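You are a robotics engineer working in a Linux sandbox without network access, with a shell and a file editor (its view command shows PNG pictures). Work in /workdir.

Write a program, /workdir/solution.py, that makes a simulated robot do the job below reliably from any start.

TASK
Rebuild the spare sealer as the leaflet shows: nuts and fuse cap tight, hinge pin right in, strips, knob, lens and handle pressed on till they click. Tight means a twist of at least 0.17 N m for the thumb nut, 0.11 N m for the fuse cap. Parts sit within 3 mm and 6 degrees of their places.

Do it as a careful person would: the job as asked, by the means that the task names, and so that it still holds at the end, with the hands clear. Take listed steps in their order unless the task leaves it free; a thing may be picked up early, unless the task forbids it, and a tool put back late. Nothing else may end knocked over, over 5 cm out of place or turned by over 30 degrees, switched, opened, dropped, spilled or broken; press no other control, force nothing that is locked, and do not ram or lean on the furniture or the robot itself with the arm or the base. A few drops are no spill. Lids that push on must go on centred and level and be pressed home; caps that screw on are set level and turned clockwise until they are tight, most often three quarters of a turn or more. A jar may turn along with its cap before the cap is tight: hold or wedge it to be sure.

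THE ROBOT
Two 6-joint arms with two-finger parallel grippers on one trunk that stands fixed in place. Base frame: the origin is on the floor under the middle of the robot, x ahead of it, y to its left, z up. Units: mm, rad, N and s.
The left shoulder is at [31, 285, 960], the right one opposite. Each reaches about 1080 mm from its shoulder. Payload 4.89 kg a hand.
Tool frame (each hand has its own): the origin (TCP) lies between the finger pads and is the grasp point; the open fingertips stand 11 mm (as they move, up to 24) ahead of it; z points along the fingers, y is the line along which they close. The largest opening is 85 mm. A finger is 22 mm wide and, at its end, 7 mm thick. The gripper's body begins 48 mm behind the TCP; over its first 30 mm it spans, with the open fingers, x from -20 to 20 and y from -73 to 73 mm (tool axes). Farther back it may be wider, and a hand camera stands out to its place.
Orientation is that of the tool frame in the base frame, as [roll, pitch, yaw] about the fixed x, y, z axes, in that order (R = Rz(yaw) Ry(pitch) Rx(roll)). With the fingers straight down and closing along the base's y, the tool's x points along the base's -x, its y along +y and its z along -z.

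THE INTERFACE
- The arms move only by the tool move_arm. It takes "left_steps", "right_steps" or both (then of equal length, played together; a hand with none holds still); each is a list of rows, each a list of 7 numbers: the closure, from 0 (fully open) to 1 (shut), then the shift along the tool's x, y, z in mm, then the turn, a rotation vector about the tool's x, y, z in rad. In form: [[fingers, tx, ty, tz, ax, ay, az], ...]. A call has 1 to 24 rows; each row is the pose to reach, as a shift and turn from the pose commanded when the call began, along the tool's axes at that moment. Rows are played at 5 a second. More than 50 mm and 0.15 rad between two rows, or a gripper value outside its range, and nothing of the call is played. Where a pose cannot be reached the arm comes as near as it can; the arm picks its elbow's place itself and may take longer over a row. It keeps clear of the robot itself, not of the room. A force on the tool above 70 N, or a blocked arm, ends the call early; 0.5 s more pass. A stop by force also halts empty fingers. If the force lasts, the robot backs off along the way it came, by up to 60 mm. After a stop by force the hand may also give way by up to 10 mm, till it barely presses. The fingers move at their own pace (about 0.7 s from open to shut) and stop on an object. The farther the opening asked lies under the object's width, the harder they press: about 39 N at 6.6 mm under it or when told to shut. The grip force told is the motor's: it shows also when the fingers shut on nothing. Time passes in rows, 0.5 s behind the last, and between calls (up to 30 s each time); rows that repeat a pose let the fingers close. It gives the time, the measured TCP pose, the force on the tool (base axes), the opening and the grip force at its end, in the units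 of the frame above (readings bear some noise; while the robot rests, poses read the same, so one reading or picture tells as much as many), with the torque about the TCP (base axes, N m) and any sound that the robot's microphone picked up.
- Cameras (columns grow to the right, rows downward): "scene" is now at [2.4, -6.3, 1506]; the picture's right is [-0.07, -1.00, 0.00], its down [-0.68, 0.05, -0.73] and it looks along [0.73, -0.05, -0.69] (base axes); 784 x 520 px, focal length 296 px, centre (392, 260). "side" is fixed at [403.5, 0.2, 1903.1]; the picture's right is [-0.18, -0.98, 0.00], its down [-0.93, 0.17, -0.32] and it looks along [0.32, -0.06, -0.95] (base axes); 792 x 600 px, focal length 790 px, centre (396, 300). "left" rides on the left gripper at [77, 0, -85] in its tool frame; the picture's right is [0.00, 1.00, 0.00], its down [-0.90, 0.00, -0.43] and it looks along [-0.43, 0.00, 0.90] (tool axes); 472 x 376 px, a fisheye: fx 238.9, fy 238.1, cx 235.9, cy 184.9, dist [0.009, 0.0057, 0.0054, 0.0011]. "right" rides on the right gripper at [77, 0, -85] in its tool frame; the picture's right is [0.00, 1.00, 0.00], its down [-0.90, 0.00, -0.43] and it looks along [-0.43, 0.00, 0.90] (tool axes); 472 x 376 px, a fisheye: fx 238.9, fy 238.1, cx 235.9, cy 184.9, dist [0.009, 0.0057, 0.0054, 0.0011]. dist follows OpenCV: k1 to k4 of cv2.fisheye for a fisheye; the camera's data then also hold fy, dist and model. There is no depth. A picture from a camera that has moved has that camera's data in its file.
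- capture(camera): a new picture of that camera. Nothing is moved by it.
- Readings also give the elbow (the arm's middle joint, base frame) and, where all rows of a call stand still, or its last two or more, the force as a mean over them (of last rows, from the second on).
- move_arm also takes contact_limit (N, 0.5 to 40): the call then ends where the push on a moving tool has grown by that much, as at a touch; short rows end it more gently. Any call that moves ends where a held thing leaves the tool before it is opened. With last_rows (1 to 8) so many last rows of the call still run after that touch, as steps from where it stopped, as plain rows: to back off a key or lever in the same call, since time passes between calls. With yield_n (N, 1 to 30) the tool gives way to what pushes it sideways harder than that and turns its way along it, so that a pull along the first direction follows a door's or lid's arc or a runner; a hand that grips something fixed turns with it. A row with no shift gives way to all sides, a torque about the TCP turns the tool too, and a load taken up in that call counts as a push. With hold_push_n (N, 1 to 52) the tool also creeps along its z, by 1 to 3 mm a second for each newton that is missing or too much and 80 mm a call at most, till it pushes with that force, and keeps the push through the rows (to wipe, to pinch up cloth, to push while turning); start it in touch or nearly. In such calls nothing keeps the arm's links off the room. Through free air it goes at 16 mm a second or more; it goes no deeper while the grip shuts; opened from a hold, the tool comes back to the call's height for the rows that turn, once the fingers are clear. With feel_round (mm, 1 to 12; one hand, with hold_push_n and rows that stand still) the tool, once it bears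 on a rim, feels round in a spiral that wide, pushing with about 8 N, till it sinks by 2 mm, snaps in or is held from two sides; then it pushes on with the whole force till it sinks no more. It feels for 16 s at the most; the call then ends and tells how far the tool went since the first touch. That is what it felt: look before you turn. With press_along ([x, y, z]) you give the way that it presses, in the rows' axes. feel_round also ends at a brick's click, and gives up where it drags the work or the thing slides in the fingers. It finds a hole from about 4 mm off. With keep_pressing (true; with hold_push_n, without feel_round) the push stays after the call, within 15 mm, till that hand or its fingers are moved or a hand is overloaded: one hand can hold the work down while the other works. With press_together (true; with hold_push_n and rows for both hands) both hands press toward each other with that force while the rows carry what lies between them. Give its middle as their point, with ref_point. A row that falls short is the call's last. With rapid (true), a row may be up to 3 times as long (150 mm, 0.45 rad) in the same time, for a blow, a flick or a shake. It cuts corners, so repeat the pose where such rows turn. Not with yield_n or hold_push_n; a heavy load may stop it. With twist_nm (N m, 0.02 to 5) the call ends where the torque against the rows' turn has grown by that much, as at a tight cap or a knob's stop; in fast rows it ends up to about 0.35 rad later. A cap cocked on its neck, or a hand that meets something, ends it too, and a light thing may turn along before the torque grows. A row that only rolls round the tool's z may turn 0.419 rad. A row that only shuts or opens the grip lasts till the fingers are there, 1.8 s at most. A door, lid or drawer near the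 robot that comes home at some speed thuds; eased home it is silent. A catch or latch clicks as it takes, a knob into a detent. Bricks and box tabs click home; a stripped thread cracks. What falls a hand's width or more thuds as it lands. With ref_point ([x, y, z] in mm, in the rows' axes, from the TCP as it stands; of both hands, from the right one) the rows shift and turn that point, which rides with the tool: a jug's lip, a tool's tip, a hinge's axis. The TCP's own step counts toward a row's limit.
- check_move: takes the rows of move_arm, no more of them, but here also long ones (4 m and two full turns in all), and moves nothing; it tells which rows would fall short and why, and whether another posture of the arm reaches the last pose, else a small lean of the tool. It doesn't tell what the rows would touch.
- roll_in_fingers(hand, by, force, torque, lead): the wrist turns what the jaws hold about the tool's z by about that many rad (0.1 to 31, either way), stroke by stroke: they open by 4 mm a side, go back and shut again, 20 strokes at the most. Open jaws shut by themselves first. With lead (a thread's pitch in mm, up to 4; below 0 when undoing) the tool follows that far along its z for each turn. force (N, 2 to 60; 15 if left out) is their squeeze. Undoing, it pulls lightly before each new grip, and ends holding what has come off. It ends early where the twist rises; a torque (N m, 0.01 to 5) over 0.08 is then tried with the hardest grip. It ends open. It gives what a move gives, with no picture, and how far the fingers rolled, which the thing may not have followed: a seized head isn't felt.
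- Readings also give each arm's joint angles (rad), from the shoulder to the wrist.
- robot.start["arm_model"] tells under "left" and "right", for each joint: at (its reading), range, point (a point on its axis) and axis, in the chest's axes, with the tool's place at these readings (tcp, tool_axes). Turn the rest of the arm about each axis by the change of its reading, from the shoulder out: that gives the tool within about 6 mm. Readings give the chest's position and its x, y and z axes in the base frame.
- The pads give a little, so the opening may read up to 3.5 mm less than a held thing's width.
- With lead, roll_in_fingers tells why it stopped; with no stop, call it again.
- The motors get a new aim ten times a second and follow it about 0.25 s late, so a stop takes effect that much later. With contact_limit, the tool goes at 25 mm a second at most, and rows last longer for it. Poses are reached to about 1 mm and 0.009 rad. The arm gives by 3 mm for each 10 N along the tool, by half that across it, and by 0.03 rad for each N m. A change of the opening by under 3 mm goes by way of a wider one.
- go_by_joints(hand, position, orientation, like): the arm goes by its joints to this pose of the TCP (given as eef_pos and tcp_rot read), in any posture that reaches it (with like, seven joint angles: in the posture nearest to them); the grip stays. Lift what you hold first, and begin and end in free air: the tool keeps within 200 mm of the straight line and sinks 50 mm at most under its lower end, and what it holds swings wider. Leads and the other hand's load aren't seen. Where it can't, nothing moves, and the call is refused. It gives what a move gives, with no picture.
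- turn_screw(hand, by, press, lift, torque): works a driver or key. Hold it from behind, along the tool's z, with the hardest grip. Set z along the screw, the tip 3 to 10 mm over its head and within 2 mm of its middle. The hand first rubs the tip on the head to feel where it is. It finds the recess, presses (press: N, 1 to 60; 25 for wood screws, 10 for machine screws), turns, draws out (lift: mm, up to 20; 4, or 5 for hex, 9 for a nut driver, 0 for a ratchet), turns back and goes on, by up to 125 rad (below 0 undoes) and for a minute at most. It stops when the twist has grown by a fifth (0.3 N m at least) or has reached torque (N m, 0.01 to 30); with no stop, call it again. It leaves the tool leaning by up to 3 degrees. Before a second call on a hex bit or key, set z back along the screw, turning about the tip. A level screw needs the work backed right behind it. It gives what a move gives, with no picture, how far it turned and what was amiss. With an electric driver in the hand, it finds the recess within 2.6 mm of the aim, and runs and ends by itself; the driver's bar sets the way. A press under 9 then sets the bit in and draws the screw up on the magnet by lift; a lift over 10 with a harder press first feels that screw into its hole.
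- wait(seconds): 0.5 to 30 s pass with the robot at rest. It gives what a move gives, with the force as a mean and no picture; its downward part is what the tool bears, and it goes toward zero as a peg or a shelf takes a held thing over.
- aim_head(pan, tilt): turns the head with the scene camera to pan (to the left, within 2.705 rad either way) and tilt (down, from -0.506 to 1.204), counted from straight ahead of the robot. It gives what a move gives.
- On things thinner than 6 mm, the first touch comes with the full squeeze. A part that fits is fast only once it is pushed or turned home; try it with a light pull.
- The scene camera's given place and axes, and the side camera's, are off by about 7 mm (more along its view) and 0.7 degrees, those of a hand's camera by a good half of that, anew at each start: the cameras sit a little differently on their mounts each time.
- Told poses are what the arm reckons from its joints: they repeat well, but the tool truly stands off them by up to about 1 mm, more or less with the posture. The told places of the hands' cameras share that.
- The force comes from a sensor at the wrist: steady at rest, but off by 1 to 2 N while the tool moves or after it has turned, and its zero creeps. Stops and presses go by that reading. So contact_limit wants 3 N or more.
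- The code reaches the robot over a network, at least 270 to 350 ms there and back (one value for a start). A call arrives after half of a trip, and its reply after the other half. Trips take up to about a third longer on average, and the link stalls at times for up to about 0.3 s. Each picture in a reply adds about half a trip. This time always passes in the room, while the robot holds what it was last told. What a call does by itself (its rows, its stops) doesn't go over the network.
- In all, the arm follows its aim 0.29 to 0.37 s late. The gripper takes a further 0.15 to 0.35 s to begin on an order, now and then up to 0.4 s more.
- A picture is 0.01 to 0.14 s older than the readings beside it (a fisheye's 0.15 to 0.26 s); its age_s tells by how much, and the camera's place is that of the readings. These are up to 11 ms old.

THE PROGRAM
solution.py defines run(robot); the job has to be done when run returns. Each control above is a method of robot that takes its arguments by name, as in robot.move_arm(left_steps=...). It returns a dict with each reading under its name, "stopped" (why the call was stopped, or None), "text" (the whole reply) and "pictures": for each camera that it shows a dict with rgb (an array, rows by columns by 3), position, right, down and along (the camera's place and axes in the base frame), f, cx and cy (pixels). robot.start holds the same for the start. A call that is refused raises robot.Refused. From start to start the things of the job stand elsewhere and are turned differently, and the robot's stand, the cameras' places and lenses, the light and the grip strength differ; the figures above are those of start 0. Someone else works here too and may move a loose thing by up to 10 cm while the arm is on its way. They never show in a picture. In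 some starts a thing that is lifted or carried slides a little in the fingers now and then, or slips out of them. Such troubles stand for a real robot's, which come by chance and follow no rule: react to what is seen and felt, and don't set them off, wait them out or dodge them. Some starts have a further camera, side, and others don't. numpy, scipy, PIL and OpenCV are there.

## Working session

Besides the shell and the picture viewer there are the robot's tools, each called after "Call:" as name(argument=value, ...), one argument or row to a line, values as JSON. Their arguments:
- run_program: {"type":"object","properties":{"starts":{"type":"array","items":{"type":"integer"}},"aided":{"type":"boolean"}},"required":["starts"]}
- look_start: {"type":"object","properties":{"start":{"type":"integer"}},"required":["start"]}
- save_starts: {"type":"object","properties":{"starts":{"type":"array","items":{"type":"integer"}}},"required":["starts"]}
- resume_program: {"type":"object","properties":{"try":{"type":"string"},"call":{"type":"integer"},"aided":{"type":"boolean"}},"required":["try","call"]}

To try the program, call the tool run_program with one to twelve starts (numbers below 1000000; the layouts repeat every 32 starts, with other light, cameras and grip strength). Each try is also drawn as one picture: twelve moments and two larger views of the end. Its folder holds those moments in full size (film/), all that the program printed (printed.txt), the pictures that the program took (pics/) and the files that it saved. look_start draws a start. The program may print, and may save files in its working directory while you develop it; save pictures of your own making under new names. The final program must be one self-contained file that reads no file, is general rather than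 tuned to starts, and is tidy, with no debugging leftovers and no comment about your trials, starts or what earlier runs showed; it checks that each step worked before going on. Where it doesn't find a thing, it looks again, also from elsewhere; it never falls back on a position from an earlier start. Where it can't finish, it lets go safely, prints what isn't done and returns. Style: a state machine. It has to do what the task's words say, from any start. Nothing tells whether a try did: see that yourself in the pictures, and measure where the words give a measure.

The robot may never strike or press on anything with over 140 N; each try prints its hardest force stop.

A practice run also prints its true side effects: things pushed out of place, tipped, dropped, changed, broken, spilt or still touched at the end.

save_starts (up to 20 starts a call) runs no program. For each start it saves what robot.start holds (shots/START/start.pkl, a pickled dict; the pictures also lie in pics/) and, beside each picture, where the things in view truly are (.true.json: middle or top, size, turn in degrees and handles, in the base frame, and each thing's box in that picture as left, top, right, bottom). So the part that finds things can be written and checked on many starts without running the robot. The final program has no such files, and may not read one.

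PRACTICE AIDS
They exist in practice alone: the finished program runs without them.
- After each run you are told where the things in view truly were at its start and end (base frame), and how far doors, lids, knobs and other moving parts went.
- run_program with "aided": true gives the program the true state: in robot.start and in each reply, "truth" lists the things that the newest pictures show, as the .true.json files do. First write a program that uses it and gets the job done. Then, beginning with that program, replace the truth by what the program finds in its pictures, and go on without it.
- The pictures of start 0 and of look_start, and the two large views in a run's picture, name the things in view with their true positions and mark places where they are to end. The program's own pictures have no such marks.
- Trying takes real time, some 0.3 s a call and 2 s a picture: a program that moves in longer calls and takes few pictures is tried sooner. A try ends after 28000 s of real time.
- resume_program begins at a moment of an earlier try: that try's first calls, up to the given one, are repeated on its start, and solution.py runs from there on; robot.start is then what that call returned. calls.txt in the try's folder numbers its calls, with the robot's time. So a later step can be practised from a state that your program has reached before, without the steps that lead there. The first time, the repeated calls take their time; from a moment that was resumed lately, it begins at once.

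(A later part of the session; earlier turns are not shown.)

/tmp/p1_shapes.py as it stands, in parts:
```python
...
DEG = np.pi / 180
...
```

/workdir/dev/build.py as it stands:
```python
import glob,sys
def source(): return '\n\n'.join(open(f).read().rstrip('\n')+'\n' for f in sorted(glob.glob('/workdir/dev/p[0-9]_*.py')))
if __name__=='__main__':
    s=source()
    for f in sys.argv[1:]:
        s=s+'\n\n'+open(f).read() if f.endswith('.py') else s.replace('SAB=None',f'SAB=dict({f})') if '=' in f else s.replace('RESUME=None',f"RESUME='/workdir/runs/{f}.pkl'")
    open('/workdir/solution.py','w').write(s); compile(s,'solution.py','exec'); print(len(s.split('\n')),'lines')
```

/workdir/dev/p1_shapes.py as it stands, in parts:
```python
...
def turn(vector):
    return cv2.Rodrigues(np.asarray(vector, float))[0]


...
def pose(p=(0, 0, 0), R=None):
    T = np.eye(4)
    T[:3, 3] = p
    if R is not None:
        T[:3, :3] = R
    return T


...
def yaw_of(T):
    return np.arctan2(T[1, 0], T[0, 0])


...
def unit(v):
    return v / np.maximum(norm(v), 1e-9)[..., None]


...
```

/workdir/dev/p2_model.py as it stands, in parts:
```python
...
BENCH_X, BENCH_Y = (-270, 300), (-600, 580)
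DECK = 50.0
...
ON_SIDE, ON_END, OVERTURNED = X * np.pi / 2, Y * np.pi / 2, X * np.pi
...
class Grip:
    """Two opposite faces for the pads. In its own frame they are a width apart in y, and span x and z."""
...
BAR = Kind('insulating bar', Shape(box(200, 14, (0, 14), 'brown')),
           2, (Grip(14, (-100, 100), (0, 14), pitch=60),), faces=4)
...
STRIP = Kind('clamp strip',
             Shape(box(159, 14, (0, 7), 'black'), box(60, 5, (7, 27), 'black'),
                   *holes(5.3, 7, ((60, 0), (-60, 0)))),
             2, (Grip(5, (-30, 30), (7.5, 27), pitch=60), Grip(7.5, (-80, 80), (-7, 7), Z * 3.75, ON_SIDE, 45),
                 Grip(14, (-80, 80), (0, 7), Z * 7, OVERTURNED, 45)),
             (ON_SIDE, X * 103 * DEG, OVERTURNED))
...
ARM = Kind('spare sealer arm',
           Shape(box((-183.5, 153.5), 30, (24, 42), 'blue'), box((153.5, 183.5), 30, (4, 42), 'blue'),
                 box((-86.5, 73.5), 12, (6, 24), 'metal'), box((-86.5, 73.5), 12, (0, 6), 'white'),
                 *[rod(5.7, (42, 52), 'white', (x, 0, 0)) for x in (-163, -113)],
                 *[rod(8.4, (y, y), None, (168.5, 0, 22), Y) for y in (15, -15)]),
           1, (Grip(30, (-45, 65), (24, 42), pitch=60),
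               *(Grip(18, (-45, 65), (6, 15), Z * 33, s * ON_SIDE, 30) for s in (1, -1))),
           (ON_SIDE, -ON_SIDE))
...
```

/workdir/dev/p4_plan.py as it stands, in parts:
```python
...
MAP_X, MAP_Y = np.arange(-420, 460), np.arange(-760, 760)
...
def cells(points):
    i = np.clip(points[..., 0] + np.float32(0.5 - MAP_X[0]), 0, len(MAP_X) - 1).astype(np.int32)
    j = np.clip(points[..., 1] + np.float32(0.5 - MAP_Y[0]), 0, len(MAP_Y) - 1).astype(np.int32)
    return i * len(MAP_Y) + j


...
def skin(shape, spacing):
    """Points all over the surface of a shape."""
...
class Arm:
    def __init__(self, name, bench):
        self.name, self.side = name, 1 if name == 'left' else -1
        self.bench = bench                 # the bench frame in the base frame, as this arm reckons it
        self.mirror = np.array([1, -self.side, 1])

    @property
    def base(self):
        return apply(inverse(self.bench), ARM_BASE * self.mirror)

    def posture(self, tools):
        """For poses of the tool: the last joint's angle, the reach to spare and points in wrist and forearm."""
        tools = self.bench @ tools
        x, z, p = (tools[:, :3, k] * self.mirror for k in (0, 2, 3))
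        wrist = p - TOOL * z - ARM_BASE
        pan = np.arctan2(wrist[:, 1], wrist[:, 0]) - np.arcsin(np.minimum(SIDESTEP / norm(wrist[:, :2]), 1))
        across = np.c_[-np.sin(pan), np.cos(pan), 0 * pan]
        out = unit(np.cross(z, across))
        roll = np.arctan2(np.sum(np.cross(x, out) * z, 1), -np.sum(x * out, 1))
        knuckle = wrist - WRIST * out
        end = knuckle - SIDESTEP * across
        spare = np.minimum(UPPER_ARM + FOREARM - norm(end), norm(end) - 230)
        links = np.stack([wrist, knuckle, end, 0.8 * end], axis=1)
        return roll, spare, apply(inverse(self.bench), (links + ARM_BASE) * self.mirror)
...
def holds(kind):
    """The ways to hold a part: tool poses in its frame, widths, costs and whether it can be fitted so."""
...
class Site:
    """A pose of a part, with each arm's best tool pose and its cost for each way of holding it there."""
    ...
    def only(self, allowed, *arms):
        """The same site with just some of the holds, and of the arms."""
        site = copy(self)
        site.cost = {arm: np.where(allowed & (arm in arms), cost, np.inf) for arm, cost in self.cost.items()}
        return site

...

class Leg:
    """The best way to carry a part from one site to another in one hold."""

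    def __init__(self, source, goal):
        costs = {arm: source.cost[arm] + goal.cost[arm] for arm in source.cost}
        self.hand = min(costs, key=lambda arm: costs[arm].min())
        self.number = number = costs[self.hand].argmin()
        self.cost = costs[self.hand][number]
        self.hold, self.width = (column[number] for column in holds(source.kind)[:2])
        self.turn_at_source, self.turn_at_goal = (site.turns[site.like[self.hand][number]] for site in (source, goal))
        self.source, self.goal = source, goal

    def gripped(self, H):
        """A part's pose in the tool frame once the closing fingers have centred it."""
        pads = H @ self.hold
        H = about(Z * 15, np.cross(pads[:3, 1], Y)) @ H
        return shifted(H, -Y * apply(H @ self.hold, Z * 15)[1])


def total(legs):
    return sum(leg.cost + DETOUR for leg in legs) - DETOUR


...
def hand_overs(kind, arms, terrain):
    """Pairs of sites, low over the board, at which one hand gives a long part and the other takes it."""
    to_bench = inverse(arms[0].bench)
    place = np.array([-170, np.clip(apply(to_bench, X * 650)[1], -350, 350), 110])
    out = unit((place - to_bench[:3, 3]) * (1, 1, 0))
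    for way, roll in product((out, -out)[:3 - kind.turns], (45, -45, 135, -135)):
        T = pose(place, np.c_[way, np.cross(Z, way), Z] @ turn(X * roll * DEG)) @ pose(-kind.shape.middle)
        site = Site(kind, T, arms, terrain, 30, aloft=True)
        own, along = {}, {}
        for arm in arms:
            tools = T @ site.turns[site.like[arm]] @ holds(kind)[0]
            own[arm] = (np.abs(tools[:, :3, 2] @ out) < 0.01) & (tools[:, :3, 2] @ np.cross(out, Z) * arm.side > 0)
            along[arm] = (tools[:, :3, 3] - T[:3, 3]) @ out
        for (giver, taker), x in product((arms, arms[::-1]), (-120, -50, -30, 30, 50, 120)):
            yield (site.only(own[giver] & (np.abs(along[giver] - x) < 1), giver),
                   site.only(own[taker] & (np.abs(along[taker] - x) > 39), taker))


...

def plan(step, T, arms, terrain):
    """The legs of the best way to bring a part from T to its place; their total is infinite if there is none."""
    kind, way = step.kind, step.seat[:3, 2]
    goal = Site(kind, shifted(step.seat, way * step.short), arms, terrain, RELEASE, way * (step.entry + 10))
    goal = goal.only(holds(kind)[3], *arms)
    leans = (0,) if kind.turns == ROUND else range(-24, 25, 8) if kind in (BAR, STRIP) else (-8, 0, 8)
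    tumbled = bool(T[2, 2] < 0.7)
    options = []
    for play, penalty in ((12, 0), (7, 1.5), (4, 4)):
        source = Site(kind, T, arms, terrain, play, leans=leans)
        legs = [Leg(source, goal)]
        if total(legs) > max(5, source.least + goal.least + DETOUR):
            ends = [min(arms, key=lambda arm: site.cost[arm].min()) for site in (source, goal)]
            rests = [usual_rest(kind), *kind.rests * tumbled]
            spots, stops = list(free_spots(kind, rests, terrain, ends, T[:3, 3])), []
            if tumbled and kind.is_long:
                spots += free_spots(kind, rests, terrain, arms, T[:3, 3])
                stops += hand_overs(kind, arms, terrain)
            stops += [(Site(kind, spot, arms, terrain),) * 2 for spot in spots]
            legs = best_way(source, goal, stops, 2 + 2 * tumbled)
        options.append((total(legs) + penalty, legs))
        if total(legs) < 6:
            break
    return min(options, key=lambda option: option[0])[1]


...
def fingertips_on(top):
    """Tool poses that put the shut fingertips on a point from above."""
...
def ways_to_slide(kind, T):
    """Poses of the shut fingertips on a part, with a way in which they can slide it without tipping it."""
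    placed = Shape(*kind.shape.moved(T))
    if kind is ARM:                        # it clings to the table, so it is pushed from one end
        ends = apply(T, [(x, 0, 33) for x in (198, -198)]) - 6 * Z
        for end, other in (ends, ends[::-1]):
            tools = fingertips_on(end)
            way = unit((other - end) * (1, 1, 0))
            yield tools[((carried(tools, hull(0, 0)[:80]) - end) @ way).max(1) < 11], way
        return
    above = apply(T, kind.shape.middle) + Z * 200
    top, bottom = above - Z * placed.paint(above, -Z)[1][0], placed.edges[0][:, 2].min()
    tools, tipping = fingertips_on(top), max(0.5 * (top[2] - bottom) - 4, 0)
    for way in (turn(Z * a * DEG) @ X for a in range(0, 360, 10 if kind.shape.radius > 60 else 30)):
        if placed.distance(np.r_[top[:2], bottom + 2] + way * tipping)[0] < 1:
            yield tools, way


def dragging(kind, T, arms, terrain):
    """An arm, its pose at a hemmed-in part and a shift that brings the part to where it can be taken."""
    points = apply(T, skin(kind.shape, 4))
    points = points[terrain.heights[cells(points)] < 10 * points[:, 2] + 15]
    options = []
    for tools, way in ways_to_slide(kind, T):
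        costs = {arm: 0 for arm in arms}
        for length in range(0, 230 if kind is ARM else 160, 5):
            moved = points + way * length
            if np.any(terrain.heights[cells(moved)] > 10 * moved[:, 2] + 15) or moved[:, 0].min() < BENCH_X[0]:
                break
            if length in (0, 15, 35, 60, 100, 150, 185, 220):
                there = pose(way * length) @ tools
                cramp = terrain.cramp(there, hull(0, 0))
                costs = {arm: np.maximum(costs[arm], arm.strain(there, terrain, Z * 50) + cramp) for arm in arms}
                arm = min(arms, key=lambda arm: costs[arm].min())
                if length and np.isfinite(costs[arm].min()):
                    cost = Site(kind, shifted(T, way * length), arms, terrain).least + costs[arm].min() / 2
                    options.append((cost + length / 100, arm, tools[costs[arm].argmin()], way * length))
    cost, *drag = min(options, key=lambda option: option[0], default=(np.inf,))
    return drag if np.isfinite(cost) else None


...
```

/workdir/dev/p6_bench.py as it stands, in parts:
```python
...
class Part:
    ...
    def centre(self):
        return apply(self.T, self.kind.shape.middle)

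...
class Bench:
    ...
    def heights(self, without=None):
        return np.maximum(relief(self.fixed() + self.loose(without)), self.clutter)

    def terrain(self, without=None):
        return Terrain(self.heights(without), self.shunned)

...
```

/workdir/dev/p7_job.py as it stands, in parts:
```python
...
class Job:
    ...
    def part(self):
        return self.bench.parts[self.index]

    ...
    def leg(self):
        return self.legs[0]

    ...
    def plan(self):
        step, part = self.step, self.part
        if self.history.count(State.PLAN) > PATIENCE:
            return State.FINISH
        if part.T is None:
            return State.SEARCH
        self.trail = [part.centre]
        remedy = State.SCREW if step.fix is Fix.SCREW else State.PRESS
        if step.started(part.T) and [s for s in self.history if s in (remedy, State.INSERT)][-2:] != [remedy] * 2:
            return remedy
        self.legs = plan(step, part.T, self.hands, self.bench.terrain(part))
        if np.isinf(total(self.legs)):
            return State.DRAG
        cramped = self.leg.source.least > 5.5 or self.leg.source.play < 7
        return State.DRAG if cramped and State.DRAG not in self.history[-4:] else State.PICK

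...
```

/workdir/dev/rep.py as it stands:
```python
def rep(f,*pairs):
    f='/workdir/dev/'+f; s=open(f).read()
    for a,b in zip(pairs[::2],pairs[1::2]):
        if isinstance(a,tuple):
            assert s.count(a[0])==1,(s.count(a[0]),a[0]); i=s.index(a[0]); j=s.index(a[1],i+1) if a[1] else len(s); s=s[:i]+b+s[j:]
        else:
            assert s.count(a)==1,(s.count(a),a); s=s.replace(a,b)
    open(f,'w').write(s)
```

```bash
cd /workdir/dev; python3 - <<'E'
from rep import rep
rep('p4_plan.py',
("    @property\n    def least(self):","class Leg"),'''    @property
    def costs(self):
        return np.concatenate(list(self.cost.values()))

    @property
    def least(self):
        return self.costs.min()


''',
("    out = unit((place - to_bench","def plan("),'''    ahead = unit((place - to_bench[:3, 3]) * (1, 1, 0))
    for yaw, way, roll in product((0, 20, -20), (1, -1)[:3 - kind.turns], (45, -45, 135, -135)):
        out = turn(Z * yaw * DEG) @ ahead
        T = pose(place, np.c_[way * out, np.cross(Z, way * out), Z] @ turn(X * roll * DEG)) @ pose(-kind.shape.middle)
        site = Site(kind, T, arms, terrain, 30, aloft=True)
        own, along = {}, {}
        for arm in arms:
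            tools = T @ site.turns[site.like[arm]] @ holds(kind)[0]
            own[arm] = (np.abs(tools[:, :3, 2] @ out) < 0.27) & (tools[:, :3, 2] @ np.cross(out, Z) * arm.side > 0)
            along[arm] = (tools[:, :3, 3] - place) @ out
        for (giver, taker), x in product((arms, arms[::-1]), (-120, -60, -30, 30, 60, 120)):
            yield (site.only(own[giver] & (np.abs(along[giver] - x) < 5), giver),
                   site.only(own[taker] & (np.abs(along[taker] - x) > 48), taker))


def best_way(source, goal, stops, count):
    """The cheapest legs to the goal by way of so many stops at most; a stop is a site to come to and one to leave."""
    onward = [(goal, [])]
    for starts in [stops] * count + [[(None, source)]]:
        ahead = np.array([site.costs + total(legs) for site, legs in onward])
        least, best = ahead.min(0), ahead.argmin(0)
        chosen = [onward[best[(start.costs + least).argmin()]] for _, start in starts]
        onward[1:] = [(arrival, [Leg(start, site), *legs]) for (arrival, start), (site, legs) in zip(starts, chosen)]
    return onward[-1][1]


''',
"range(-24, 25, 8) if kind in (BAR, STRIP) else (-8, 0, 8)","range(-24, 25, 8) if kind in (BAR, STRIP, ARM) else (-8, 0, 8)",
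"    tumbled = bool(T[2, 2] < 0.7)\n","    tumbled = bool(T[2, 2] < 0.8)\n",
("    tools, tipping = fingertips_on(top)","def dragging"),'''    tools, tipping = fingertips_on(top), max(0.5 * (top[2] - bottom) - 4, 0)
    points = skin(placed, 5)
    footing = cv2.convexHull(np.float32(points[points[:, 2] < bottom + 4, :2]))
    for way in (T[:3, 0] * (1, 1, 0) @ turn(Z * a * DEG) for a in range(0, 360, 15 if kind.is_long else 30)):
        if cv2.pointPolygonTest(footing, tuple(top + unit(way) * tipping)[:2], True) > -1:
            yield tools, unit(way)


''',
("    points = points[terrain.heights[cells(points)] < 10","                there = "),'''    heights = cv2.erode(terrain.heights.reshape(len(MAP_X), -1), np.ones((5, 5))).ravel()
    points = points[heights[cells(points)] < 10 * points[:, 2] + 15]
    options = []
    for tools, way in ways_to_slide(kind, T):
        costs = {arm: 0 for arm in arms}
        for length in range(0, 120 + int(kind.shape.radius), 5):
            moved = points + way * length
            if np.any(heights[cells(moved)] > 10 * moved[:, 2] + 15) or moved[:, 0].min() < BENCH_X[0]:
                break
            if length in (0, 15, 35, 60, 100, 150, 185, 220, 260, 300):
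''')
rep('p2_model.py',"""           1, (Grip(30, (-45, 65), (24, 42), pitch=60),
""","""           1, (Grip(30, (-45, 65), (24, 42), pitch=60), Grip(12, (-45, 65), (0, 24), Z * 24, OVERTURNED, 30),
""")
rep('p4_plan.py',"(T[:3, 0] * (1, 1, 0) @ turn(Z * a * DEG) for a","(turn(Z * (yaw_of(T) + a * DEG)) @ X for a","unit(way) * tipping","way * tipping","yield tools, unit(way)","yield tools, way")
E
time python3 n6.py '[7,12,30,35,41,43,53,55,56,57,61,62,65,70,74,75,85,90,91,92,97,104,106,112,113,115,116,120,121,123,130,140]'
```

```text
7 arm [-85 -59 26.] t0 l16p4>l1 drag [-11 300.] 3s
12 bush [90 -3 7.] t0 NONE drag [ 27 -23.] 4s
30 handle [-110 223 12.] t179 l5^>r9w21^>l4 16s
35 arm [-88 -58 26.] t0 l13p7>l1 drag [ 0 300.] 4s
41 element [-95 6 3.] t180 NONE drag [ 8 -220.] 4s
43 strip [-35 429 7.] t90 l2w8>r8w8^>l4 20s
53 strip [140 224 5.] t103 l10w8^>r5 22s
55 arm [17 13 96.] t60 r8 drag [ 1 -15.] 1s
56 bar [-86 -34 7.] t0 l14p7 drag [-15 -4.] 4s
57 bar [-81 -14 7.] t0 NONE drag [-25 -25.] 2s
61 strip [ 98 209 5.] t103 l8w8^>r3>l4 20s
62 strip [-24 288 14.] t180 l6w14^>r9w8^>l5 20s
65 cover [ 18 266 9.] t180 r6w60^>l9w17^>r6 14s
70 bar [154 43 7.] t0 l13 drag [-55 177.] 5s
74 strip [ 6 64 72.] t107 r7w8^>l7 18s
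75 strip [-31 50 68.] t145 l7w8>l6w8^>r6 18s
85 strip [-50 286 7.] t90 r8w8^>l7 18s
90 strip [-15 29 56.] t90 r12w8p7^>l5 drag None 12s
91 arm [-3 8 79.] t110 l8w18^>r5 9s
92 bar [31 15 58.] t33 r7 drag [-92 160.] 3s
97 arm [-91 3 18.] t103 NONE drag None 0s
104 arm [ 46 -494 15.] t90 r8w18^>l5>r1 10s
106 handle [-67 343 11.] t180 l5^>r9w21^>l4 13s
112 strip [129 127 5.] t103 NONE drag [-24 26.] 2s
113 strip [111 148 5.] t103 l9w8^>r4>l4 18s
115 arm [10 16 93.] t75 r11 9s
116 bar [150 44 7.] t0 l13 drag [-51 86.] 4s
120 cover [ 89 185 49.] t155 l3w60>l6w60^>r9w17^>l6 13s
121 strip [ 66 290 7.] t90 l6w8^>r9 18s
123 arm [-11 8 85.] t144 l9w12^>r11w18^>l6 9s
130 arm [-4 16 92.] t122 r12w18^>l3 9s
140 strip [-12 76 61.] t78 r13p4 drag None 10s

real	2m46.940s
user	5m25.896s
sys	0m1.987s
```

```bash
cd /workdir/dev; python3 - <<'E'
from rep import rep
rep('p4_plan.py',
"""        costs = {arm: 0 for arm in arms}
""","""        costs, snag = {arm: 0 for arm in arms}, 0
""",
"""            if np.any(heights[cells(moved)] > 10 * moved[:, 2] + 15) or moved[:, 0].min() < BENCH_X[0]:
""","""            snag = max(snag, (heights[cells(moved)] / 10 - moved[:, 2]).max())
            if snag > 5 or moved[:, 0].min() < BENCH_X[0]:
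""",
"(cost + length / 100, arm,","(cost + length / 100 + 6 * (snag > 1.5), arm,")
rep('p7_job.py',"""        cramped = self.leg.source.least > 5.5 or self.leg.source.play < 7
""","""        cramped = part.centre[2] < DECK and (self.leg.source.least > 5.5 or self.leg.source.play < 7)
""")
E
python3 n6.py '[7,35,97,41,56,57,112]'; cat /tmp/t15.py | head -30; time python3 /tmp/t15.py 'range(32)' 2>&1 | tail -8 | cut -c1-200
```

```text
7 arm [-85 -59 26.] t0 l16p4>l1 drag [-11 300.] 3s
35 arm [-88 -58 26.] t0 l13p7>l1 drag [ 0 300.] 3s
97 arm [-91 3 18.] t103 NONE drag [ 3 -220.] 0s
41 element [-95 6 3.] t180 NONE drag [ 8 -220.] 3s
56 bar [-86 -34 7.] t0 l14p7 drag [-15 -4.] 3s
57 bar [-81 -14 7.] t0 NONE drag [-25 -25.] 3s
112 strip [129 127 5.] t103 NONE drag [-24 26.] 4s

import sys; sys.path.insert(0,'/tmp')
from t10 import *
def desc(legs):
    if not np.isfinite(total(legs)): return 'NONE'
    return '>'.join(f"{l.hand.name[0]}{l.cost:.0f}"+('' if l.width==l.source.kind.grips[0].width else f'w{l.width}')+('' if l.source.play in(12,30) else f'p{l.source.play}')+'^'*l.goal.aloft for l in legs)
def full(st,T,arms,ter):
    legs=plan(st,T,arms,ter); txt=desc(legs)
    if txt=='NONE' or legs[0].source.least>5.5 or legs[0].source.play<7:
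        d=dragging(st.kind,T,arms,ter)
        txt+='|drag'+('NONE!!' if d is None else d[0].name[0]+str(d[2][:2].round().astype(int))+desc(plan(st,shifted(T,d[2]),arms,ter)))
    return txt,legs
if __name__=='__main__':
  for s in map(int,sys.argv[1:]):
    b,B=world(s); arms=[Arm(n,B) for n in('left','right')]; t0=time.time(); print(s,int(B[1,3]),end=' ')
    for st,p in zip(STEPS,b.parts):
        if p.T is not None:
            ter=Terrain(b.heights(p)); txt,legs=full(st,p.T,arms,ter)
            if total(legs)>7 or 'drag' in txt: print(p.kind.name.split()[-1]+':'+txt,end=' ')
            if st.fix is Fix.SCREW:
                n=len(screwing_arc(st,legs[-1].hand,arms,ter)[1])
                if n<14: print('arc',n,end=' ')
            if st.fix is Fix.PUSH: pressing_pose(st,None,arms,ter)
        p.T=st.seat
    print(round(time.time()-t0),flush=True)
Traceback (most recent call last):
  File "/tmp/t15.py", line 13, in <module>
    for s in map(int,sys.argv[1:]):
             ~~~^^^^^^^^^^^^^^^^^^
ValueError: invalid literal for int() with base 10: 'range(32)'
real	0m0.357s
user	0m0.319s
sys	0m0.041s
```

```bash
cd /workdir/dev; (python3 /tmp/t15.py $(seq 0 15) > /tmp/o1 2>&1 &  python3 /tmp/t15.py $(seq 16 31) > /tmp/o2 2>&1; wait); cat /tmp/o1 /tmp/o2 | grep -E 'drag|NONE|Error' | cut -c1-220; cd ..; python3 dev/build.py dev/e_debug.py "drop=(0,3,6,7,8,15,16,17),noscrew=1,patience=9,until=2800"
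```

```text
21 -11 bar:NONE|dragl[  5 185]l4 11
26 -9 bar:r15p7>r2|dragl[ 20 149]l7 arm:l16p4>l1|dragr[-11 300]l1 21
31 -10 bush:NONE|dragr[ 17 -31]r4 10
2506 lines
```

Call:
run_program(
  starts=[26,21,31,0,1,2,4,5,8,12,13,14],
  aided=true,
)

```text
start 26: the program ran to its end; ended at 1968 s after 798 calls; force stops 0; side effects: none; picture: runs/017_start26/film.png
truly, at the start (base frame, mm): ceramic bush middle [609.0, -24.0, 747.0], turned -125.0 degrees; ceramic bush middle [918.0, -222.0, 747.0], turned -157.0 degrees; insulating bar middle [979.0, -76.0, 747.0], turned 97.0 degrees; heating element middle [679.0, -7.0, 749.0], turned -89.0 degrees; glass cloth cover middle [827.0, 259.0, 749.0], turned 174.0 degrees; timer module middle [653.0, 272.0, 757.0], turned 17.0 degrees; cartridge fuse middle [614.0, -220.0, 759.0], turned -60.0 degrees; rubber buffer middle [941.0, -347.0, 761.0], turned 169.0 degrees; spare sealer arm middle [778.0, -69.0, 766.0], turned -88.0 degrees; hinge pin middle [734.0, -312.0, 746.0], turned -80.0 degrees; thumb nut middle [979.0, -251.0, 746.0], turned -41.0 degrees; thumb nut middle [859.0, -370.0, 746.0], turned -34.0 degrees; clamp strip middle [856.0, 323.0, 753.0], turned 0.0 degrees; clamp strip middle [918.0, 428.0, 753.0], turned 152.0 degrees; timer knob middle [694.0, -387.0, 749.0], turned 19.0 degrees; fuse cap middle [903.0, -478.0, 754.0], turned -112.0 degrees
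truly, at the end (base frame, mm): ceramic bush middle [892.0, -115.0, 797.0], turned -33.0 degrees; ceramic bush middle [893.0, 125.0, 797.0], turned -167.0 degrees; insulating bar middle [892.0, 4.0, 797.0], turned 90.0 degrees; heating element middle [892.0, 4.0, 807.0], turned -90.0 degrees; glass cloth cover middle [892.0, 5.0, 799.0], turned 90.0 degrees; timer module middle [825.0, 89.0, 807.0], turned -90.0 degrees; cartridge fuse middle [825.0, -11.0, 809.0], turned -39.0 degrees; rubber buffer middle [893.0, 166.0, 811.0], turned -141.0 degrees; spare sealer arm middle [894.0, -2.0, 834.0], turned -90.0 degrees; hinge pin middle [888.0, -171.0, 829.0], turned -90.0 degrees; thumb nut middle [893.0, 125.0, 822.0], turned -9.0 degrees; thumb nut middle [893.0, -115.0, 822.0], turned 37.0 degrees; clamp strip middle [914.0, 5.0, 805.0], turned -90.0 degrees; clamp strip middle [872.0, 5.0, 805.0], turned -90.0 degrees; timer knob middle [827.0, 89.0, 825.0], turned 49.0 degrees; fuse cap middle [825.0, -10.0, 823.0], turned -109.0 degrees

start 21: the program ran to its end; ended at 1515 s after 640 calls; force stops 0; side effects: none; picture: runs/017_start21/film.png
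truly, at the start (base frame, mm): ceramic bush middle [626.0, -293.0, 747.0], turned 89.0 degrees; ceramic bush middle [790.0, -216.0, 747.0], turned -180.0 degrees; insulating bar middle [948.0, -22.0, 747.0], turned 88.0 degrees; heating element middle [707.0, 7.0, 761.0], turned -89.0 degrees; glass cloth cover middle [794.0, 254.0, 749.0], turned -8.0 degrees; timer module middle [642.0, 233.0, 757.0], turned 37.0 degrees; cartridge fuse middle [742.0, -299.0, 759.0], turned -177.0 degrees; rubber buffer middle [891.0, -324.0, 761.0], turned 0.0 degrees; spare sealer arm middle [650.0, -11.0, 776.0], turned -90.0 degrees; hinge pin middle [679.0, -340.0, 757.0], turned -90.0 degrees; thumb nut middle [741.0, -242.0, 746.0], turned 156.0 degrees; thumb nut middle [838.0, -274.0, 746.0], turned -101.0 degrees; clamp strip middle [901.0, 334.0, 753.0], turned 7.0 degrees; clamp strip middle [898.0, 422.0, 753.0], turned 142.0 degrees; timer knob middle [634.0, -387.0, 749.0], turned 17.0 degrees; fuse cap middle [845.0, -348.0, 754.0], turned 84.0 degrees
truly, at the end (base frame, mm): ceramic bush middle [893.0, 126.0, 797.0], turned -156.0 degrees; ceramic bush middle [893.0, -115.0, 797.0], turned 38.0 degrees; insulating bar middle [894.0, 6.0, 797.0], turned 90.0 degrees; heating element middle [893.0, 5.0, 807.0], turned -90.0 degrees; glass cloth cover middle [892.0, 6.0, 799.0], turned -90.0 degrees; timer module middle [826.0, 89.0, 807.0], turned -90.0 degrees; cartridge fuse middle [825.0, -10.0, 809.0], turned -157.0 degrees; rubber buffer middle [893.0, 166.0, 811.0], turned 50.0 degrees; spare sealer arm middle [894.0, -1.0, 834.0], turned -90.0 degrees; hinge pin middle [888.0, -170.0, 829.0], turned -90.0 degrees; thumb nut middle [893.0, 125.0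, 822.0], turned -109.0 degrees; thumb nut middle [893.0, -115.0, 822.0], turned -54.0 degrees; clamp strip middle [914.0, 5.0, 805.0], turned -90.0 degrees; clamp strip middle [872.0, 5.0, 805.0], turned -90.0 degrees; timer knob middle [829.0, 89.0, 825.0], turned 97.0 degrees; fuse cap middle [825.0, -10.0, 823.0], turned 81.0 degrees

start 31: the program ran to its end; ended at 1919 s after 832 calls; force stops 0; side effects: none; picture: runs/017_start31/film.png
truly, at the start (base frame, mm): ceramic bush middle [951.0, -9.0, 747.0], turned 179.0 degrees; ceramic bush middle [851.0, -239.0, 747.0], turned 153.0 degrees; insulating bar middle [740.0, -10.0, 765.0], turned -90.0 degrees; heating element middle [702.0, -10.0, 761.0], turned -90.0 degrees; glass cloth cover middle [815.0, 252.0, 749.0], turned -1.0 degrees; timer module middle [731.0, 409.0, 757.0], turned 107.0 degrees; cartridge fuse middle [735.0, -255.0, 759.0], turned -83.0 degrees; rubber buffer middle [772.0, -452.0, 761.0], turned 90.0 degrees; spare sealer arm middle [650.0, -12.0, 776.0], turned -90.0 degrees; hinge pin middle [661.0, -310.0, 749.0], turned -106.0 degrees; thumb nut middle [780.0, -242.0, 746.0], turned 164.0 degrees; thumb nut middle [922.0, -364.0, 746.0], turned 11.0 degrees; clamp strip middle [865.0, 342.0, 753.0], turned -17.0 degrees; clamp strip middle [891.0, 442.0, 753.0], turned 171.0 degrees; timer knob middle [737.0, -353.0, 749.0], turned -10.0 degrees; fuse cap middle [849.0, -373.0, 754.0], turned 138.0 degrees
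truly, at the end (base frame, mm): ceramic bush middle [893.0, -116.0, 797.0], turned 122.0 degrees; ceramic bush middle [894.0, 124.0, 797.0], turned 153.0 degrees; insulating bar middle [893.0, 4.0, 797.0], turned -90.0 degrees; heating element middle [893.0, 4.0, 807.0], turned -90.0 degrees; glass cloth cover middle [893.0, 5.0, 799.0], turned -90.0 degrees; timer module middle [826.0, 90.0, 807.0], turned -91.0 degrees; cartridge fuse middle [826.0, -11.0, 809.0], turned -63.0 degrees; rubber buffer middle [893.0, 165.0, 811.0], turned 150.0 degrees; spare sealer arm middle [893.0, -2.0, 834.0], turned -90.0 degrees; hinge pin middle [888.0, -170.0, 829.0], turned 90.0 degrees; thumb nut middle [893.0, -115.0, 822.0], turned -141.0 degrees; thumb nut middle [893.0, 125.0, 822.0], turned 54.0 degrees; clamp strip middle [914.0, 5.0, 805.0], turned 90.0 degrees; clamp strip middle [872.0, 5.0, 805.0], turned 90.0 degrees; timer knob middle [828.0, 90.0, 825.0], turned 59.0 degrees; fuse cap middle [825.0, -10.0, 823.0], turned 148.0 degrees

start 0: the program ran to its end; ended at 1922 s after 804 calls; force stops 0; side effects: none; picture: runs/017_start0/film.png
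truly, at the start (base frame, mm): ceramic bush middle [885.0, -496.0, 747.0], turned -21.0 degrees; ceramic bush middle [875.0, -335.0, 747.0], turned -55.0 degrees; insulating bar middle [769.0, -331.0, 749.0], turned -101.0 degrees; heating element middle [694.0, -111.0, 757.0], turned -88.0 degrees; glass cloth cover middle [837.0, 164.0, 749.0], turned 5.0 degrees; timer module middle [783.0, 271.0, 757.0], turned 180.0 degrees; cartridge fuse middle [675.0, -366.0, 759.0], turned -90.0 degrees; rubber buffer middle [838.0, -371.0, 761.0], turned 0.0 degrees; spare sealer arm middle [650.0, -112.0, 776.0], turned -90.0 degrees; hinge pin middle [661.0, -440.0, 756.0], turned -87.0 degrees; thumb nut middle [1060.0, -359.0, 746.0], turned 96.0 degrees; thumb nut middle [876.0, -446.0, 746.0], turned -41.0 degrees; clamp strip middle [840.0, 225.0, 753.0], turned 0.0 degrees; clamp strip middle [974.0, 323.0, 753.0], turned -26.0 degrees; timer knob middle [721.0, -493.0, 749.0], turned 157.0 degrees; fuse cap middle [815.0, -497.0, 754.0], turned 40.0 degrees
truly, at the end (base frame, mm): ceramic bush middle [893.0, 24.0, 797.0], turned 58.0 degrees; ceramic bush middle [893.0, -215.0, 797.0], turned 109.0 degrees; insulating bar middle [893.0, -95.0, 797.0], turned 90.0 degrees; heating element middle [894.0, -96.0, 807.0], turned -90.0 degrees; glass cloth cover middle [893.0, -95.0, 799.0], turned 89.0 degrees; timer module middle [826.0, -10.0, 807.0], turned -90.0 degrees; cartridge fuse middle [825.0, -110.0, 809.0], turned -70.0 degrees; rubber buffer middle [894.0, 66.0, 811.0], turned 64.0 degrees; spare sealer arm middle [893.0, -102.0, 834.0], turned -90.0 degrees; hinge pin middle [888.0, -271.0, 829.0], turned 90.0 degrees; thumb nut middle [893.0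, 25.0, 822.0], turned 120.0 degrees; thumb nut middle [893.0, -215.0, 822.0], turned 38.0 degrees; clamp strip middle [914.0, -95.0, 805.0], turned 90.0 degrees; clamp strip middle [872.0, -95.0, 805.0], turned -90.0 degrees; timer knob middle [829.0, -10.0, 825.0], turned -163.0 degrees; fuse cap middle [825.0, -110.0, 823.0], turned 60.0 degrees

start 1: the program ran to its end; ended at 1997 s after 889 calls; force stops 0; side effects: none; picture: runs/017_start1/film.png
truly, at the start (base frame, mm): ceramic bush middle [824.0, -580.0, 747.0], turned 149.0 degrees; ceramic bush middle [682.0, -534.0, 747.0], turned -72.0 degrees; insulating bar middle [762.0, -123.0, 747.0], turned -88.0 degrees; heating element middle [710.0, -200.0, 761.0], turned -86.0 degrees; glass cloth cover middle [887.0, 93.0, 749.0], turned -163.0 degrees; timer module middle [740.0, 93.0, 757.0], turned 29.0 degrees; cartridge fuse middle [742.0, -449.0, 759.0], turned 44.0 degrees; rubber buffer middle [987.0, -319.0, 761.0], turned -79.0 degrees; spare sealer arm middle [650.0, -162.0, 776.0], turned -90.0 degrees; hinge pin middle [656.0, -454.0, 749.0], turned -93.0 degrees; thumb nut middle [828.0, -384.0, 746.0], turned -92.0 degrees; thumb nut middle [814.0, -433.0, 746.0], turned 110.0 degrees; clamp strip middle [840.0, 193.0, 753.0], turned 13.0 degrees; clamp strip middle [752.0, 274.0, 753.0], turned 171.0 degrees; timer knob middle [830.0, -495.0, 749.0], turned -105.0 degrees; fuse cap middle [941.0, -499.0, 754.0], turned -115.0 degrees
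truly, at the end (base frame, mm): ceramic bush middle [893.0, -265.0, 797.0], turned -104.0 degrees; ceramic bush middle [893.0, -25.0, 797.0], turned 78.0 degrees; insulating bar middle [893.0, -146.0, 797.0], turned -90.0 degrees; heating element middle [893.0, -146.0, 807.0], turned -90.0 degrees; glass cloth cover middle [894.0, -145.0, 799.0], turned -90.0 degrees; timer module middle [825.0, -60.0, 807.0], turned -90.0 degrees; cartridge fuse middle [825.0, -160.0, 809.0], turned 65.0 degrees; rubber buffer middle [893.0, 16.0, 811.0], turned 22.0 degrees; spare sealer arm middle [894.0, -151.0, 834.0], turned -91.0 degrees; hinge pin middle [888.0, -320.0, 829.0], turned -90.0 degrees; thumb nut middle [893.0, -265.0, 822.0], turned 46.0 degrees; thumb nut middle [893.0, -25.0, 822.0], turned 99.0 degrees; clamp strip middle [914.0, -145.0, 805.0], turned 90.0 degrees; clamp strip middle [872.0, -145.0, 805.0], turned 90.0 degrees; timer knob middle [828.0, -60.0, 825.0], turned -64.0 degrees; fuse cap middle [825.0, -160.0, 823.0], turned -104.0 degrees

start 2: the program ran to its end; ended at 2930 s after 1319 calls; force stops 0; side effects: none; picture: runs/017_start2/film.png
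truly, at the start (base frame, mm): ceramic bush middle [762.0, -255.0, 747.0], turned 116.0 degrees; ceramic bush middle [1050.0, -396.0, 747.0], turned -55.0 degrees; insulating bar middle [740.0, -110.0, 765.0], turned -90.0 degrees; heating element middle [702.0, -110.0, 761.0], turned -90.0 degrees; glass cloth cover middle [912.0, 145.0, 749.0], turned -22.0 degrees; timer module middle [742.0, 159.0, 757.0], turned -119.0 degrees; cartridge fuse middle [694.0, -463.0, 759.0], turned 73.0 degrees; rubber buffer middle [940.0, -347.0, 761.0], turned 55.0 degrees; spare sealer arm middle [650.0, -112.0, 776.0], turned -90.0 degrees; hinge pin middle [750.0, -471.0, 746.0], turned -128.0 degrees; thumb nut middle [799.0, -337.0, 746.0], turned -74.0 degrees; thumb nut middle [896.0, -449.0, 746.0], turned -129.0 degrees; clamp strip middle [704.0, 235.0, 753.0], turned -5.0 degrees; clamp strip middle [965.0, 311.0, 753.0], turned 13.0 degrees; timer knob middle [739.0, -571.0, 749.0], turned 148.0 degrees; fuse cap middle [748.0, -384.0, 754.0], turned -151.0 degrees
truly, at the end (base frame, mm): ceramic bush middle [892.0, -215.0, 797.0], turned 34.0 degrees; ceramic bush middle [893.0, 25.0, 797.0], turned -17.0 degrees; insulating bar middle [893.0, -96.0, 797.0], turned -90.0 degrees; heating element middle [893.0, -95.0, 807.0], turned -90.0 degrees; glass cloth cover middle [892.0, -96.0, 799.0], turned -90.0 degrees; timer module middle [826.0, -11.0, 807.0], turned -90.0 degrees; cartridge fuse middle [826.0, -111.0, 809.0], turned 103.0 degrees; rubber buffer middle [893.0, 66.0, 811.0], turned 131.0 degrees; spare sealer arm middle [854.0, -108.0, 817.0], turned -91.0 degrees; hinge pin middle [750.0, -471.0, 746.0], turned -128.0 degrees; thumb nut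 middle [893.0, 25.0, 822.0], turned -94.0 degrees; thumb nut middle [893.0, -215.0, 822.0], turned -52.0 degrees; clamp strip middle [914.0, -95.0, 805.0], turned 90.0 degrees; clamp strip middle [872.0, -95.0, 805.0], turned -90.0 degrees; timer knob middle [828.0, -11.0, 825.0], turned -171.0 degrees; fuse cap middle [825.0, -110.0, 823.0], turned -139.0 degrees

start 4: the program ran to its end; ended at 1696 s after 725 calls; force stops 0; side effects: none; picture: runs/017_start4/film.png
truly, at the start (base frame, mm): ceramic bush middle [768.0, -358.0, 747.0], turned -112.0 degrees; ceramic bush middle [719.0, -501.0, 747.0], turned -104.0 degrees; insulating bar middle [773.0, 135.0, 761.0], turned 95.0 degrees; heating element middle [706.0, -100.0, 761.0], turned -93.0 degrees; glass cloth cover middle [852.0, 184.0, 749.0], turned 12.0 degrees; timer module middle [679.0, 198.0, 757.0], turned 55.0 degrees; cartridge fuse middle [848.0, -345.0, 759.0], turned 66.0 degrees; rubber buffer middle [963.0, -142.0, 761.0], turned -7.0 degrees; spare sealer arm middle [650.0, -62.0, 776.0], turned -90.0 degrees; hinge pin middle [646.0, -362.0, 746.0], turned -153.0 degrees; thumb nut middle [771.0, -283.0, 746.0], turned -159.0 degrees; thumb nut middle [959.0, -404.0, 746.0], turned -99.0 degrees; clamp strip middle [937.0, 278.0, 753.0], turned -1.0 degrees; clamp strip middle [863.0, 348.0, 753.0], turned 169.0 degrees; timer knob middle [759.0, -457.0, 749.0], turned -100.0 degrees; fuse cap middle [849.0, -412.0, 754.0], turned -79.0 degrees
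truly, at the end (base frame, mm): ceramic bush middle [893.0, -165.0, 797.0], turned -14.0 degrees; ceramic bush middle [893.0, 75.0, 797.0], turned -23.0 degrees; insulating bar middle [893.0, -46.0, 797.0], turned -90.0 degrees; heating element middle [892.0, -45.0, 807.0], turned 90.0 degrees; glass cloth cover middle [894.0, -45.0, 799.0], turned 90.0 degrees; timer module middle [825.0, 39.0, 807.0], turned -90.0 degrees; cartridge fuse middle [825.0, -60.0, 809.0], turned 86.0 degrees; rubber buffer middle [893.0, 115.0, 811.0], turned 44.0 degrees; spare sealer arm middle [894.0, -51.0, 834.0], turned -90.0 degrees; hinge pin middle [888.0, -220.0, 829.0], turned 90.0 degrees; thumb nut middle [893.0, -165.0, 822.0], turned -99.0 degrees; thumb nut middle [893.0, 75.0, 822.0], turned -58.0 degrees; clamp strip middle [914.0, -45.0, 805.0], turned 90.0 degrees; clamp strip middle [872.0, -45.0, 805.0], turned 90.0 degrees; timer knob middle [827.0, 39.0, 825.0], turned -70.0 degrees; fuse cap middle [825.0, -60.0, 823.0], turned -70.0 degrees

start 5: the program ran to its end; ended at 2804 s after 1317 calls; force stops 0; side effects: none; picture: runs/017_start5/film.png
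truly, at the start (base frame, mm): ceramic bush middle [649.0, -578.0, 747.0], turned -149.0 degrees; ceramic bush middle [962.0, -262.0, 747.0], turned 172.0 degrees; insulating bar middle [746.0, -114.0, 762.0], turned -90.0 degrees; heating element middle [703.0, -190.0, 761.0], turned -94.0 degrees; glass cloth cover middle [985.0, 75.0, 749.0], turned 166.0 degrees; timer module middle [721.0, 50.0, 757.0], turned -82.0 degrees; cartridge fuse middle [738.0, -523.0, 759.0], turned 9.0 degrees; rubber buffer middle [784.0, -231.0, 761.0], turned -39.0 degrees; spare sealer arm middle [650.0, -211.0, 776.0], turned -90.0 degrees; hinge pin middle [679.0, -540.0, 757.0], turned -90.0 degrees; thumb nut middle [783.0, -444.0, 746.0], turned -94.0 degrees; thumb nut middle [871.0, -506.0, 746.0], turned 67.0 degrees; clamp strip middle [706.0, 110.0, 753.0], turned -4.0 degrees; clamp strip middle [879.0, 247.0, 753.0], turned 10.0 degrees; timer knob middle [768.0, -577.0, 749.0], turned -57.0 degrees; fuse cap middle [853.0, -442.0, 754.0], turned -137.0 degrees
truly, at the end (base frame, mm): ceramic bush middle [893.0, -75.0, 797.0], turned 41.0 degrees; ceramic bush middle [893.0, -315.0, 797.0], turned 86.0 degrees; insulating bar middle [894.0, -196.0, 797.0], turned -90.0 degrees; heating element middle [877.0, -198.0, 793.0], turned -90.0 degrees; glass cloth cover middle [893.0, -195.0, 799.0], turned -90.0 degrees; timer module middle [826.0, -109.0, 807.0], turned -90.0 degrees; cartridge fuse middle [824.0, -210.0, 809.0], turned 40.0 degrees; rubber buffer middle [893.0, -34.0, 811.0], turned -156.0 degrees; spare sealer arm middle [894.0, -201.0, 834.0], turned -90.0 degrees; hinge pin middle [888.0, -369.0, 830.0], turned 90.0 degrees; thumb nut middle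 [893.0, -315.0, 822.0], turned -173.0 degrees; thumb nut middle [893.0, -75.0, 822.0], turned 97.0 degrees; clamp strip middle [914.0, -195.0, 806.0], turned 90.0 degrees; clamp strip middle [872.0, -195.0, 806.0], turned 90.0 degrees; timer knob middle [828.0, -109.0, 825.0], turned -26.0 degrees; fuse cap middle [825.0, -210.0, 823.0], turned -77.0 degrees

start 8: the program ran to its end; ended at 1669 s after 725 calls; force stops 0; side effects: none; picture: runs/017_start8/film.png
truly, at the start (base frame, mm): ceramic bush middle [784.0, -241.0, 747.0], turned -84.0 degrees; ceramic bush middle [776.0, -384.0, 747.0], turned -77.0 degrees; insulating bar middle [986.0, -267.0, 747.0], turned 87.0 degrees; heating element middle [690.0, -140.0, 749.0], turned -90.0 degrees; glass cloth cover middle [879.0, 96.0, 749.0], turned 170.0 degrees; timer module middle [649.0, 284.0, 757.0], turned -2.0 degrees; cartridge fuse middle [727.0, -406.0, 759.0], turned 179.0 degrees; rubber buffer middle [752.0, -509.0, 761.0], turned -2.0 degrees; spare sealer arm middle [650.0, -161.0, 776.0], turned -90.0 degrees; hinge pin middle [609.0, -449.0, 746.0], turned 164.0 degrees; thumb nut middle [874.0, -393.0, 746.0], turned 11.0 degrees; thumb nut middle [941.0, -560.0, 746.0], turned -118.0 degrees; clamp strip middle [884.0, 185.0, 753.0], turned -3.0 degrees; clamp strip middle [783.0, 262.0, 753.0], turned -4.0 degrees; timer knob middle [788.0, -614.0, 749.0], turned 62.0 degrees; fuse cap middle [881.0, -489.0, 754.0], turned 36.0 degrees
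truly, at the end (base frame, mm): ceramic bush middle [893.0, -25.0, 797.0], turned 8.0 degrees; ceramic bush middle [892.0, -265.0, 797.0], turned -8.0 degrees; insulating bar middle [893.0, -146.0, 797.0], turned 90.0 degrees; heating element middle [893.0, -145.0, 807.0], turned -90.0 degrees; glass cloth cover middle [893.0, -146.0, 799.0], turned -91.0 degrees; timer module middle [825.0, -61.0, 807.0], turned -90.0 degrees; cartridge fuse middle [825.0, -160.0, 809.0], turned -161.0 degrees; rubber buffer middle [893.0, 17.0, 811.0], turned 76.0 degrees; spare sealer arm middle [894.0, -151.0, 834.0], turned -90.0 degrees; hinge pin middle [889.0, -320.0, 829.0], turned -90.0 degrees; thumb nut middle [893.0, -265.0, 822.0], turned 128.0 degrees; thumb nut middle [893.0, -25.0, 822.0], turned -79.0 degrees; clamp strip middle [872.0, -145.0, 805.0], turned 90.0 degrees; clamp strip middle [914.0, -145.0, 805.0], turned 90.0 degrees; timer knob middle [828.0, -61.0, 825.0], turned 112.0 degrees; fuse cap middle [825.0, -160.0, 823.0], turned 46.0 degrees

start 12: the program ran to its end; ended at 1572 s after 670 calls; force stops 0; side effects: none; picture: runs/017_start12/film.png
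truly, at the start (base frame, mm): ceramic bush middle [859.0, -376.0, 747.0], turned 51.0 degrees; ceramic bush middle [900.0, -260.0, 747.0], turned 55.0 degrees; insulating bar middle [826.0, 202.0, 747.0], turned -175.0 degrees; heating element middle [722.0, -14.0, 761.0], turned -90.0 degrees; glass cloth cover middle [816.0, 244.0, 749.0], turned 7.0 degrees; timer module middle [654.0, 254.0, 757.0], turned -9.0 degrees; cartridge fuse middle [734.0, -237.0, 759.0], turned -55.0 degrees; rubber buffer middle [627.0, -306.0, 761.0], turned -5.0 degrees; spare sealer arm middle [650.0, -12.0, 776.0], turned -90.0 degrees; hinge pin middle [699.0, -434.0, 746.0], turned -178.0 degrees; thumb nut middle [833.0, -262.0, 746.0], turned 32.0 degrees; thumb nut middle [943.0, -377.0, 746.0], turned 69.0 degrees; clamp strip middle [912.0, 331.0, 753.0], turned 3.0 degrees; clamp strip middle [918.0, 412.0, 753.0], turned 13.0 degrees; timer knob middle [789.0, -350.0, 749.0], turned -81.0 degrees; fuse cap middle [725.0, -332.0, 754.0], turned 139.0 degrees
truly, at the end (base frame, mm): ceramic bush middle [892.0, -115.0, 797.0], turned 153.0 degrees; ceramic bush middle [893.0, 125.0, 797.0], turned 132.0 degrees; insulating bar middle [892.0, 5.0, 797.0], turned -90.0 degrees; heating element middle [893.0, 5.0, 807.0], turned -90.0 degrees; glass cloth cover middle [894.0, 4.0, 799.0], turned 90.0 degrees; timer module middle [825.0, 90.0, 807.0], turned -90.0 degrees; cartridge fuse middle [825.0, -10.0, 809.0], turned -36.0 degrees; rubber buffer middle [894.0, 165.0, 811.0], turned -35.0 degrees; spare sealer arm middle [894.0, -2.0, 834.0], turned -90.0 degrees; hinge pin middle [888.0, -170.0, 829.0], turned -90.0 degrees; thumb nut middle [893.0, -115.0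, 822.0], turned 90.0 degrees; thumb nut middle [893.0, 125.0, 822.0], turned 104.0 degrees; clamp strip middle [914.0, 5.0, 805.0], turned -90.0 degrees; clamp strip middle [872.0, 5.0, 805.0], turned -90.0 degrees; timer knob middle [828.0, 90.0, 825.0], turned -12.0 degrees; fuse cap middle [825.0, -10.0, 823.0], turned 136.0 degrees

start 13: the program ran to its end; ended at 1418 s after 647 calls; force stops 0; side effects: none; picture: runs/017_start13/film.png
truly, at the start (base frame, mm): ceramic bush middle [679.0, 435.0, 747.0], turned -133.0 degrees; ceramic bush middle [1021.0, 235.0, 747.0], turned 144.0 degrees; insulating bar middle [574.0, 506.0, 759.0], turned 119.0 degrees; heating element middle [610.0, 380.0, 761.0], turned -46.0 degrees; glass cloth cover middle [518.0, 646.0, 749.0], turned 36.0 degrees; timer module middle [650.0, 725.0, 757.0], turned -82.0 degrees; cartridge fuse middle [798.0, 280.0, 759.0], turned -96.0 degrees; rubber buffer middle [946.0, 123.0, 761.0], turned -174.0 degrees; spare sealer arm middle [574.0, 346.0, 776.0], turned -45.0 degrees; hinge pin middle [824.0, 167.0, 749.0], turned 131.0 degrees; thumb nut middle [832.0, 240.0, 746.0], turned 173.0 degrees; thumb nut middle [980.0, 324.0, 746.0], turned -139.0 degrees; clamp strip middle [444.0, 678.0, 753.0], turned 45.0 degrees; clamp strip middle [580.0, 865.0, 753.0], turned 37.0 degrees; timer knob middle [842.0, 86.0, 749.0], turned -60.0 degrees; fuse cap middle [997.0, 141.0, 754.0], turned 117.0 degrees
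truly, at the end (base frame, mm): ceramic bush middle [819.0, 444.0, 797.0], turned -43.0 degrees; ceramic bush middle [648.0, 614.0, 797.0], turned 113.0 degrees; insulating bar middle [733.0, 529.0, 797.0], turned 135.0 degrees; heating element middle [734.0, 528.0, 807.0], turned -45.0 degrees; glass cloth cover middle [735.0, 529.0, 799.0], turned -45.0 degrees; timer module middle [626.0, 542.0, 807.0], turned -45.0 degrees; cartridge fuse middle [697.0, 470.0, 809.0], turned -76.0 degrees; rubber buffer middle [620.0, 643.0, 811.0], turned 179.0 degrees; spare sealer arm middle [739.0, 526.0, 834.0], turned -45.0 degrees; hinge pin middle [855.0, 402.0, 829.0], turned -45.0 degrees; thumb nut middle [819.0, 444.0, 822.0], turned 163.0 degrees; thumb nut middle [649.0, 614.0, 822.0], turned -111.0 degrees; clamp strip middle [749.0, 544.0, 805.0], turned -45.0 degrees; clamp strip middle [719.0, 514.0, 805.0], turned -45.0 degrees; timer knob middle [628.0, 544.0, 825.0], turned -21.0 degrees; fuse cap middle [696.0, 470.0, 823.0], turned 107.0 degrees

start 14: the program ran to its end; ended at 1612 s after 702 calls; force stops 0; side effects: none; picture: runs/017_start14/film.png
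truly, at the start (base frame, mm): ceramic bush middle [980.0, -74.0, 747.0], turned -32.0 degrees; ceramic bush middle [722.0, -308.0, 747.0], turned -1.0 degrees; insulating bar middle [767.0, 47.0, 747.0], turned 92.0 degrees; heating element middle [712.0, -79.0, 761.0], turned -87.0 degrees; glass cloth cover middle [911.0, 212.0, 749.0], turned -176.0 degrees; timer module middle [662.0, 207.0, 757.0], turned -107.0 degrees; cartridge fuse middle [791.0, -285.0, 759.0], turned 160.0 degrees; rubber buffer middle [853.0, -264.0, 761.0], turned -37.0 degrees; spare sealer arm middle [650.0, -62.0, 776.0], turned -90.0 degrees; hinge pin middle [780.0, -358.0, 746.0], turned 32.0 degrees; thumb nut middle [909.0, -296.0, 746.0], turned -74.0 degrees; thumb nut middle [813.0, -451.0, 746.0], turned -122.0 degrees; clamp strip middle [854.0, 298.0, 753.0], turned -162.0 degrees; clamp strip middle [693.0, 409.0, 753.0], turned -170.0 degrees; timer knob middle [706.0, -455.0, 749.0], turned 23.0 degrees; fuse cap middle [849.0, -359.0, 754.0], turned 26.0 degrees
truly, at the end (base frame, mm): ceramic bush middle [893.0, -166.0, 797.0], turned -112.0 degrees; ceramic bush middle [894.0, 75.0, 797.0], turned -67.0 degrees; insulating bar middle [894.0, -45.0, 797.0], turned -90.0 degrees; heating element middle [789.0, -65.0, 743.0], turned -90.0 degrees; glass cloth cover middle [894.0, -45.0, 799.0], turned 90.0 degrees; timer module middle [826.0, 40.0, 807.0], turned -89.0 degrees; cartridge fuse middle [825.0, -60.0, 809.0], turned -169.0 degrees; rubber buffer middle [893.0, 116.0, 811.0], turned -74.0 degrees; spare sealer arm middle [893.0, -51.0, 834.0], turned -90.0 degrees; hinge pin middle [888.0, -220.0, 829.0], turned 90.0 degrees; thumb nut middle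 [893.0, -165.0, 822.0], turned 37.0 degrees; clamp strip middle [872.0, -45.0, 805.0], turned 90.0 degrees; clamp strip middle [914.0, -45.0, 805.0], turned -90.0 degrees; timer knob middle [828.0, 40.0, 825.0], turned 53.0 degrees; fuse cap middle [825.0, -60.0, 823.0], turned 35.0 degrees; lamp lens middle [825.0, -125.0, 798.0], turned -166.0 degrees
```

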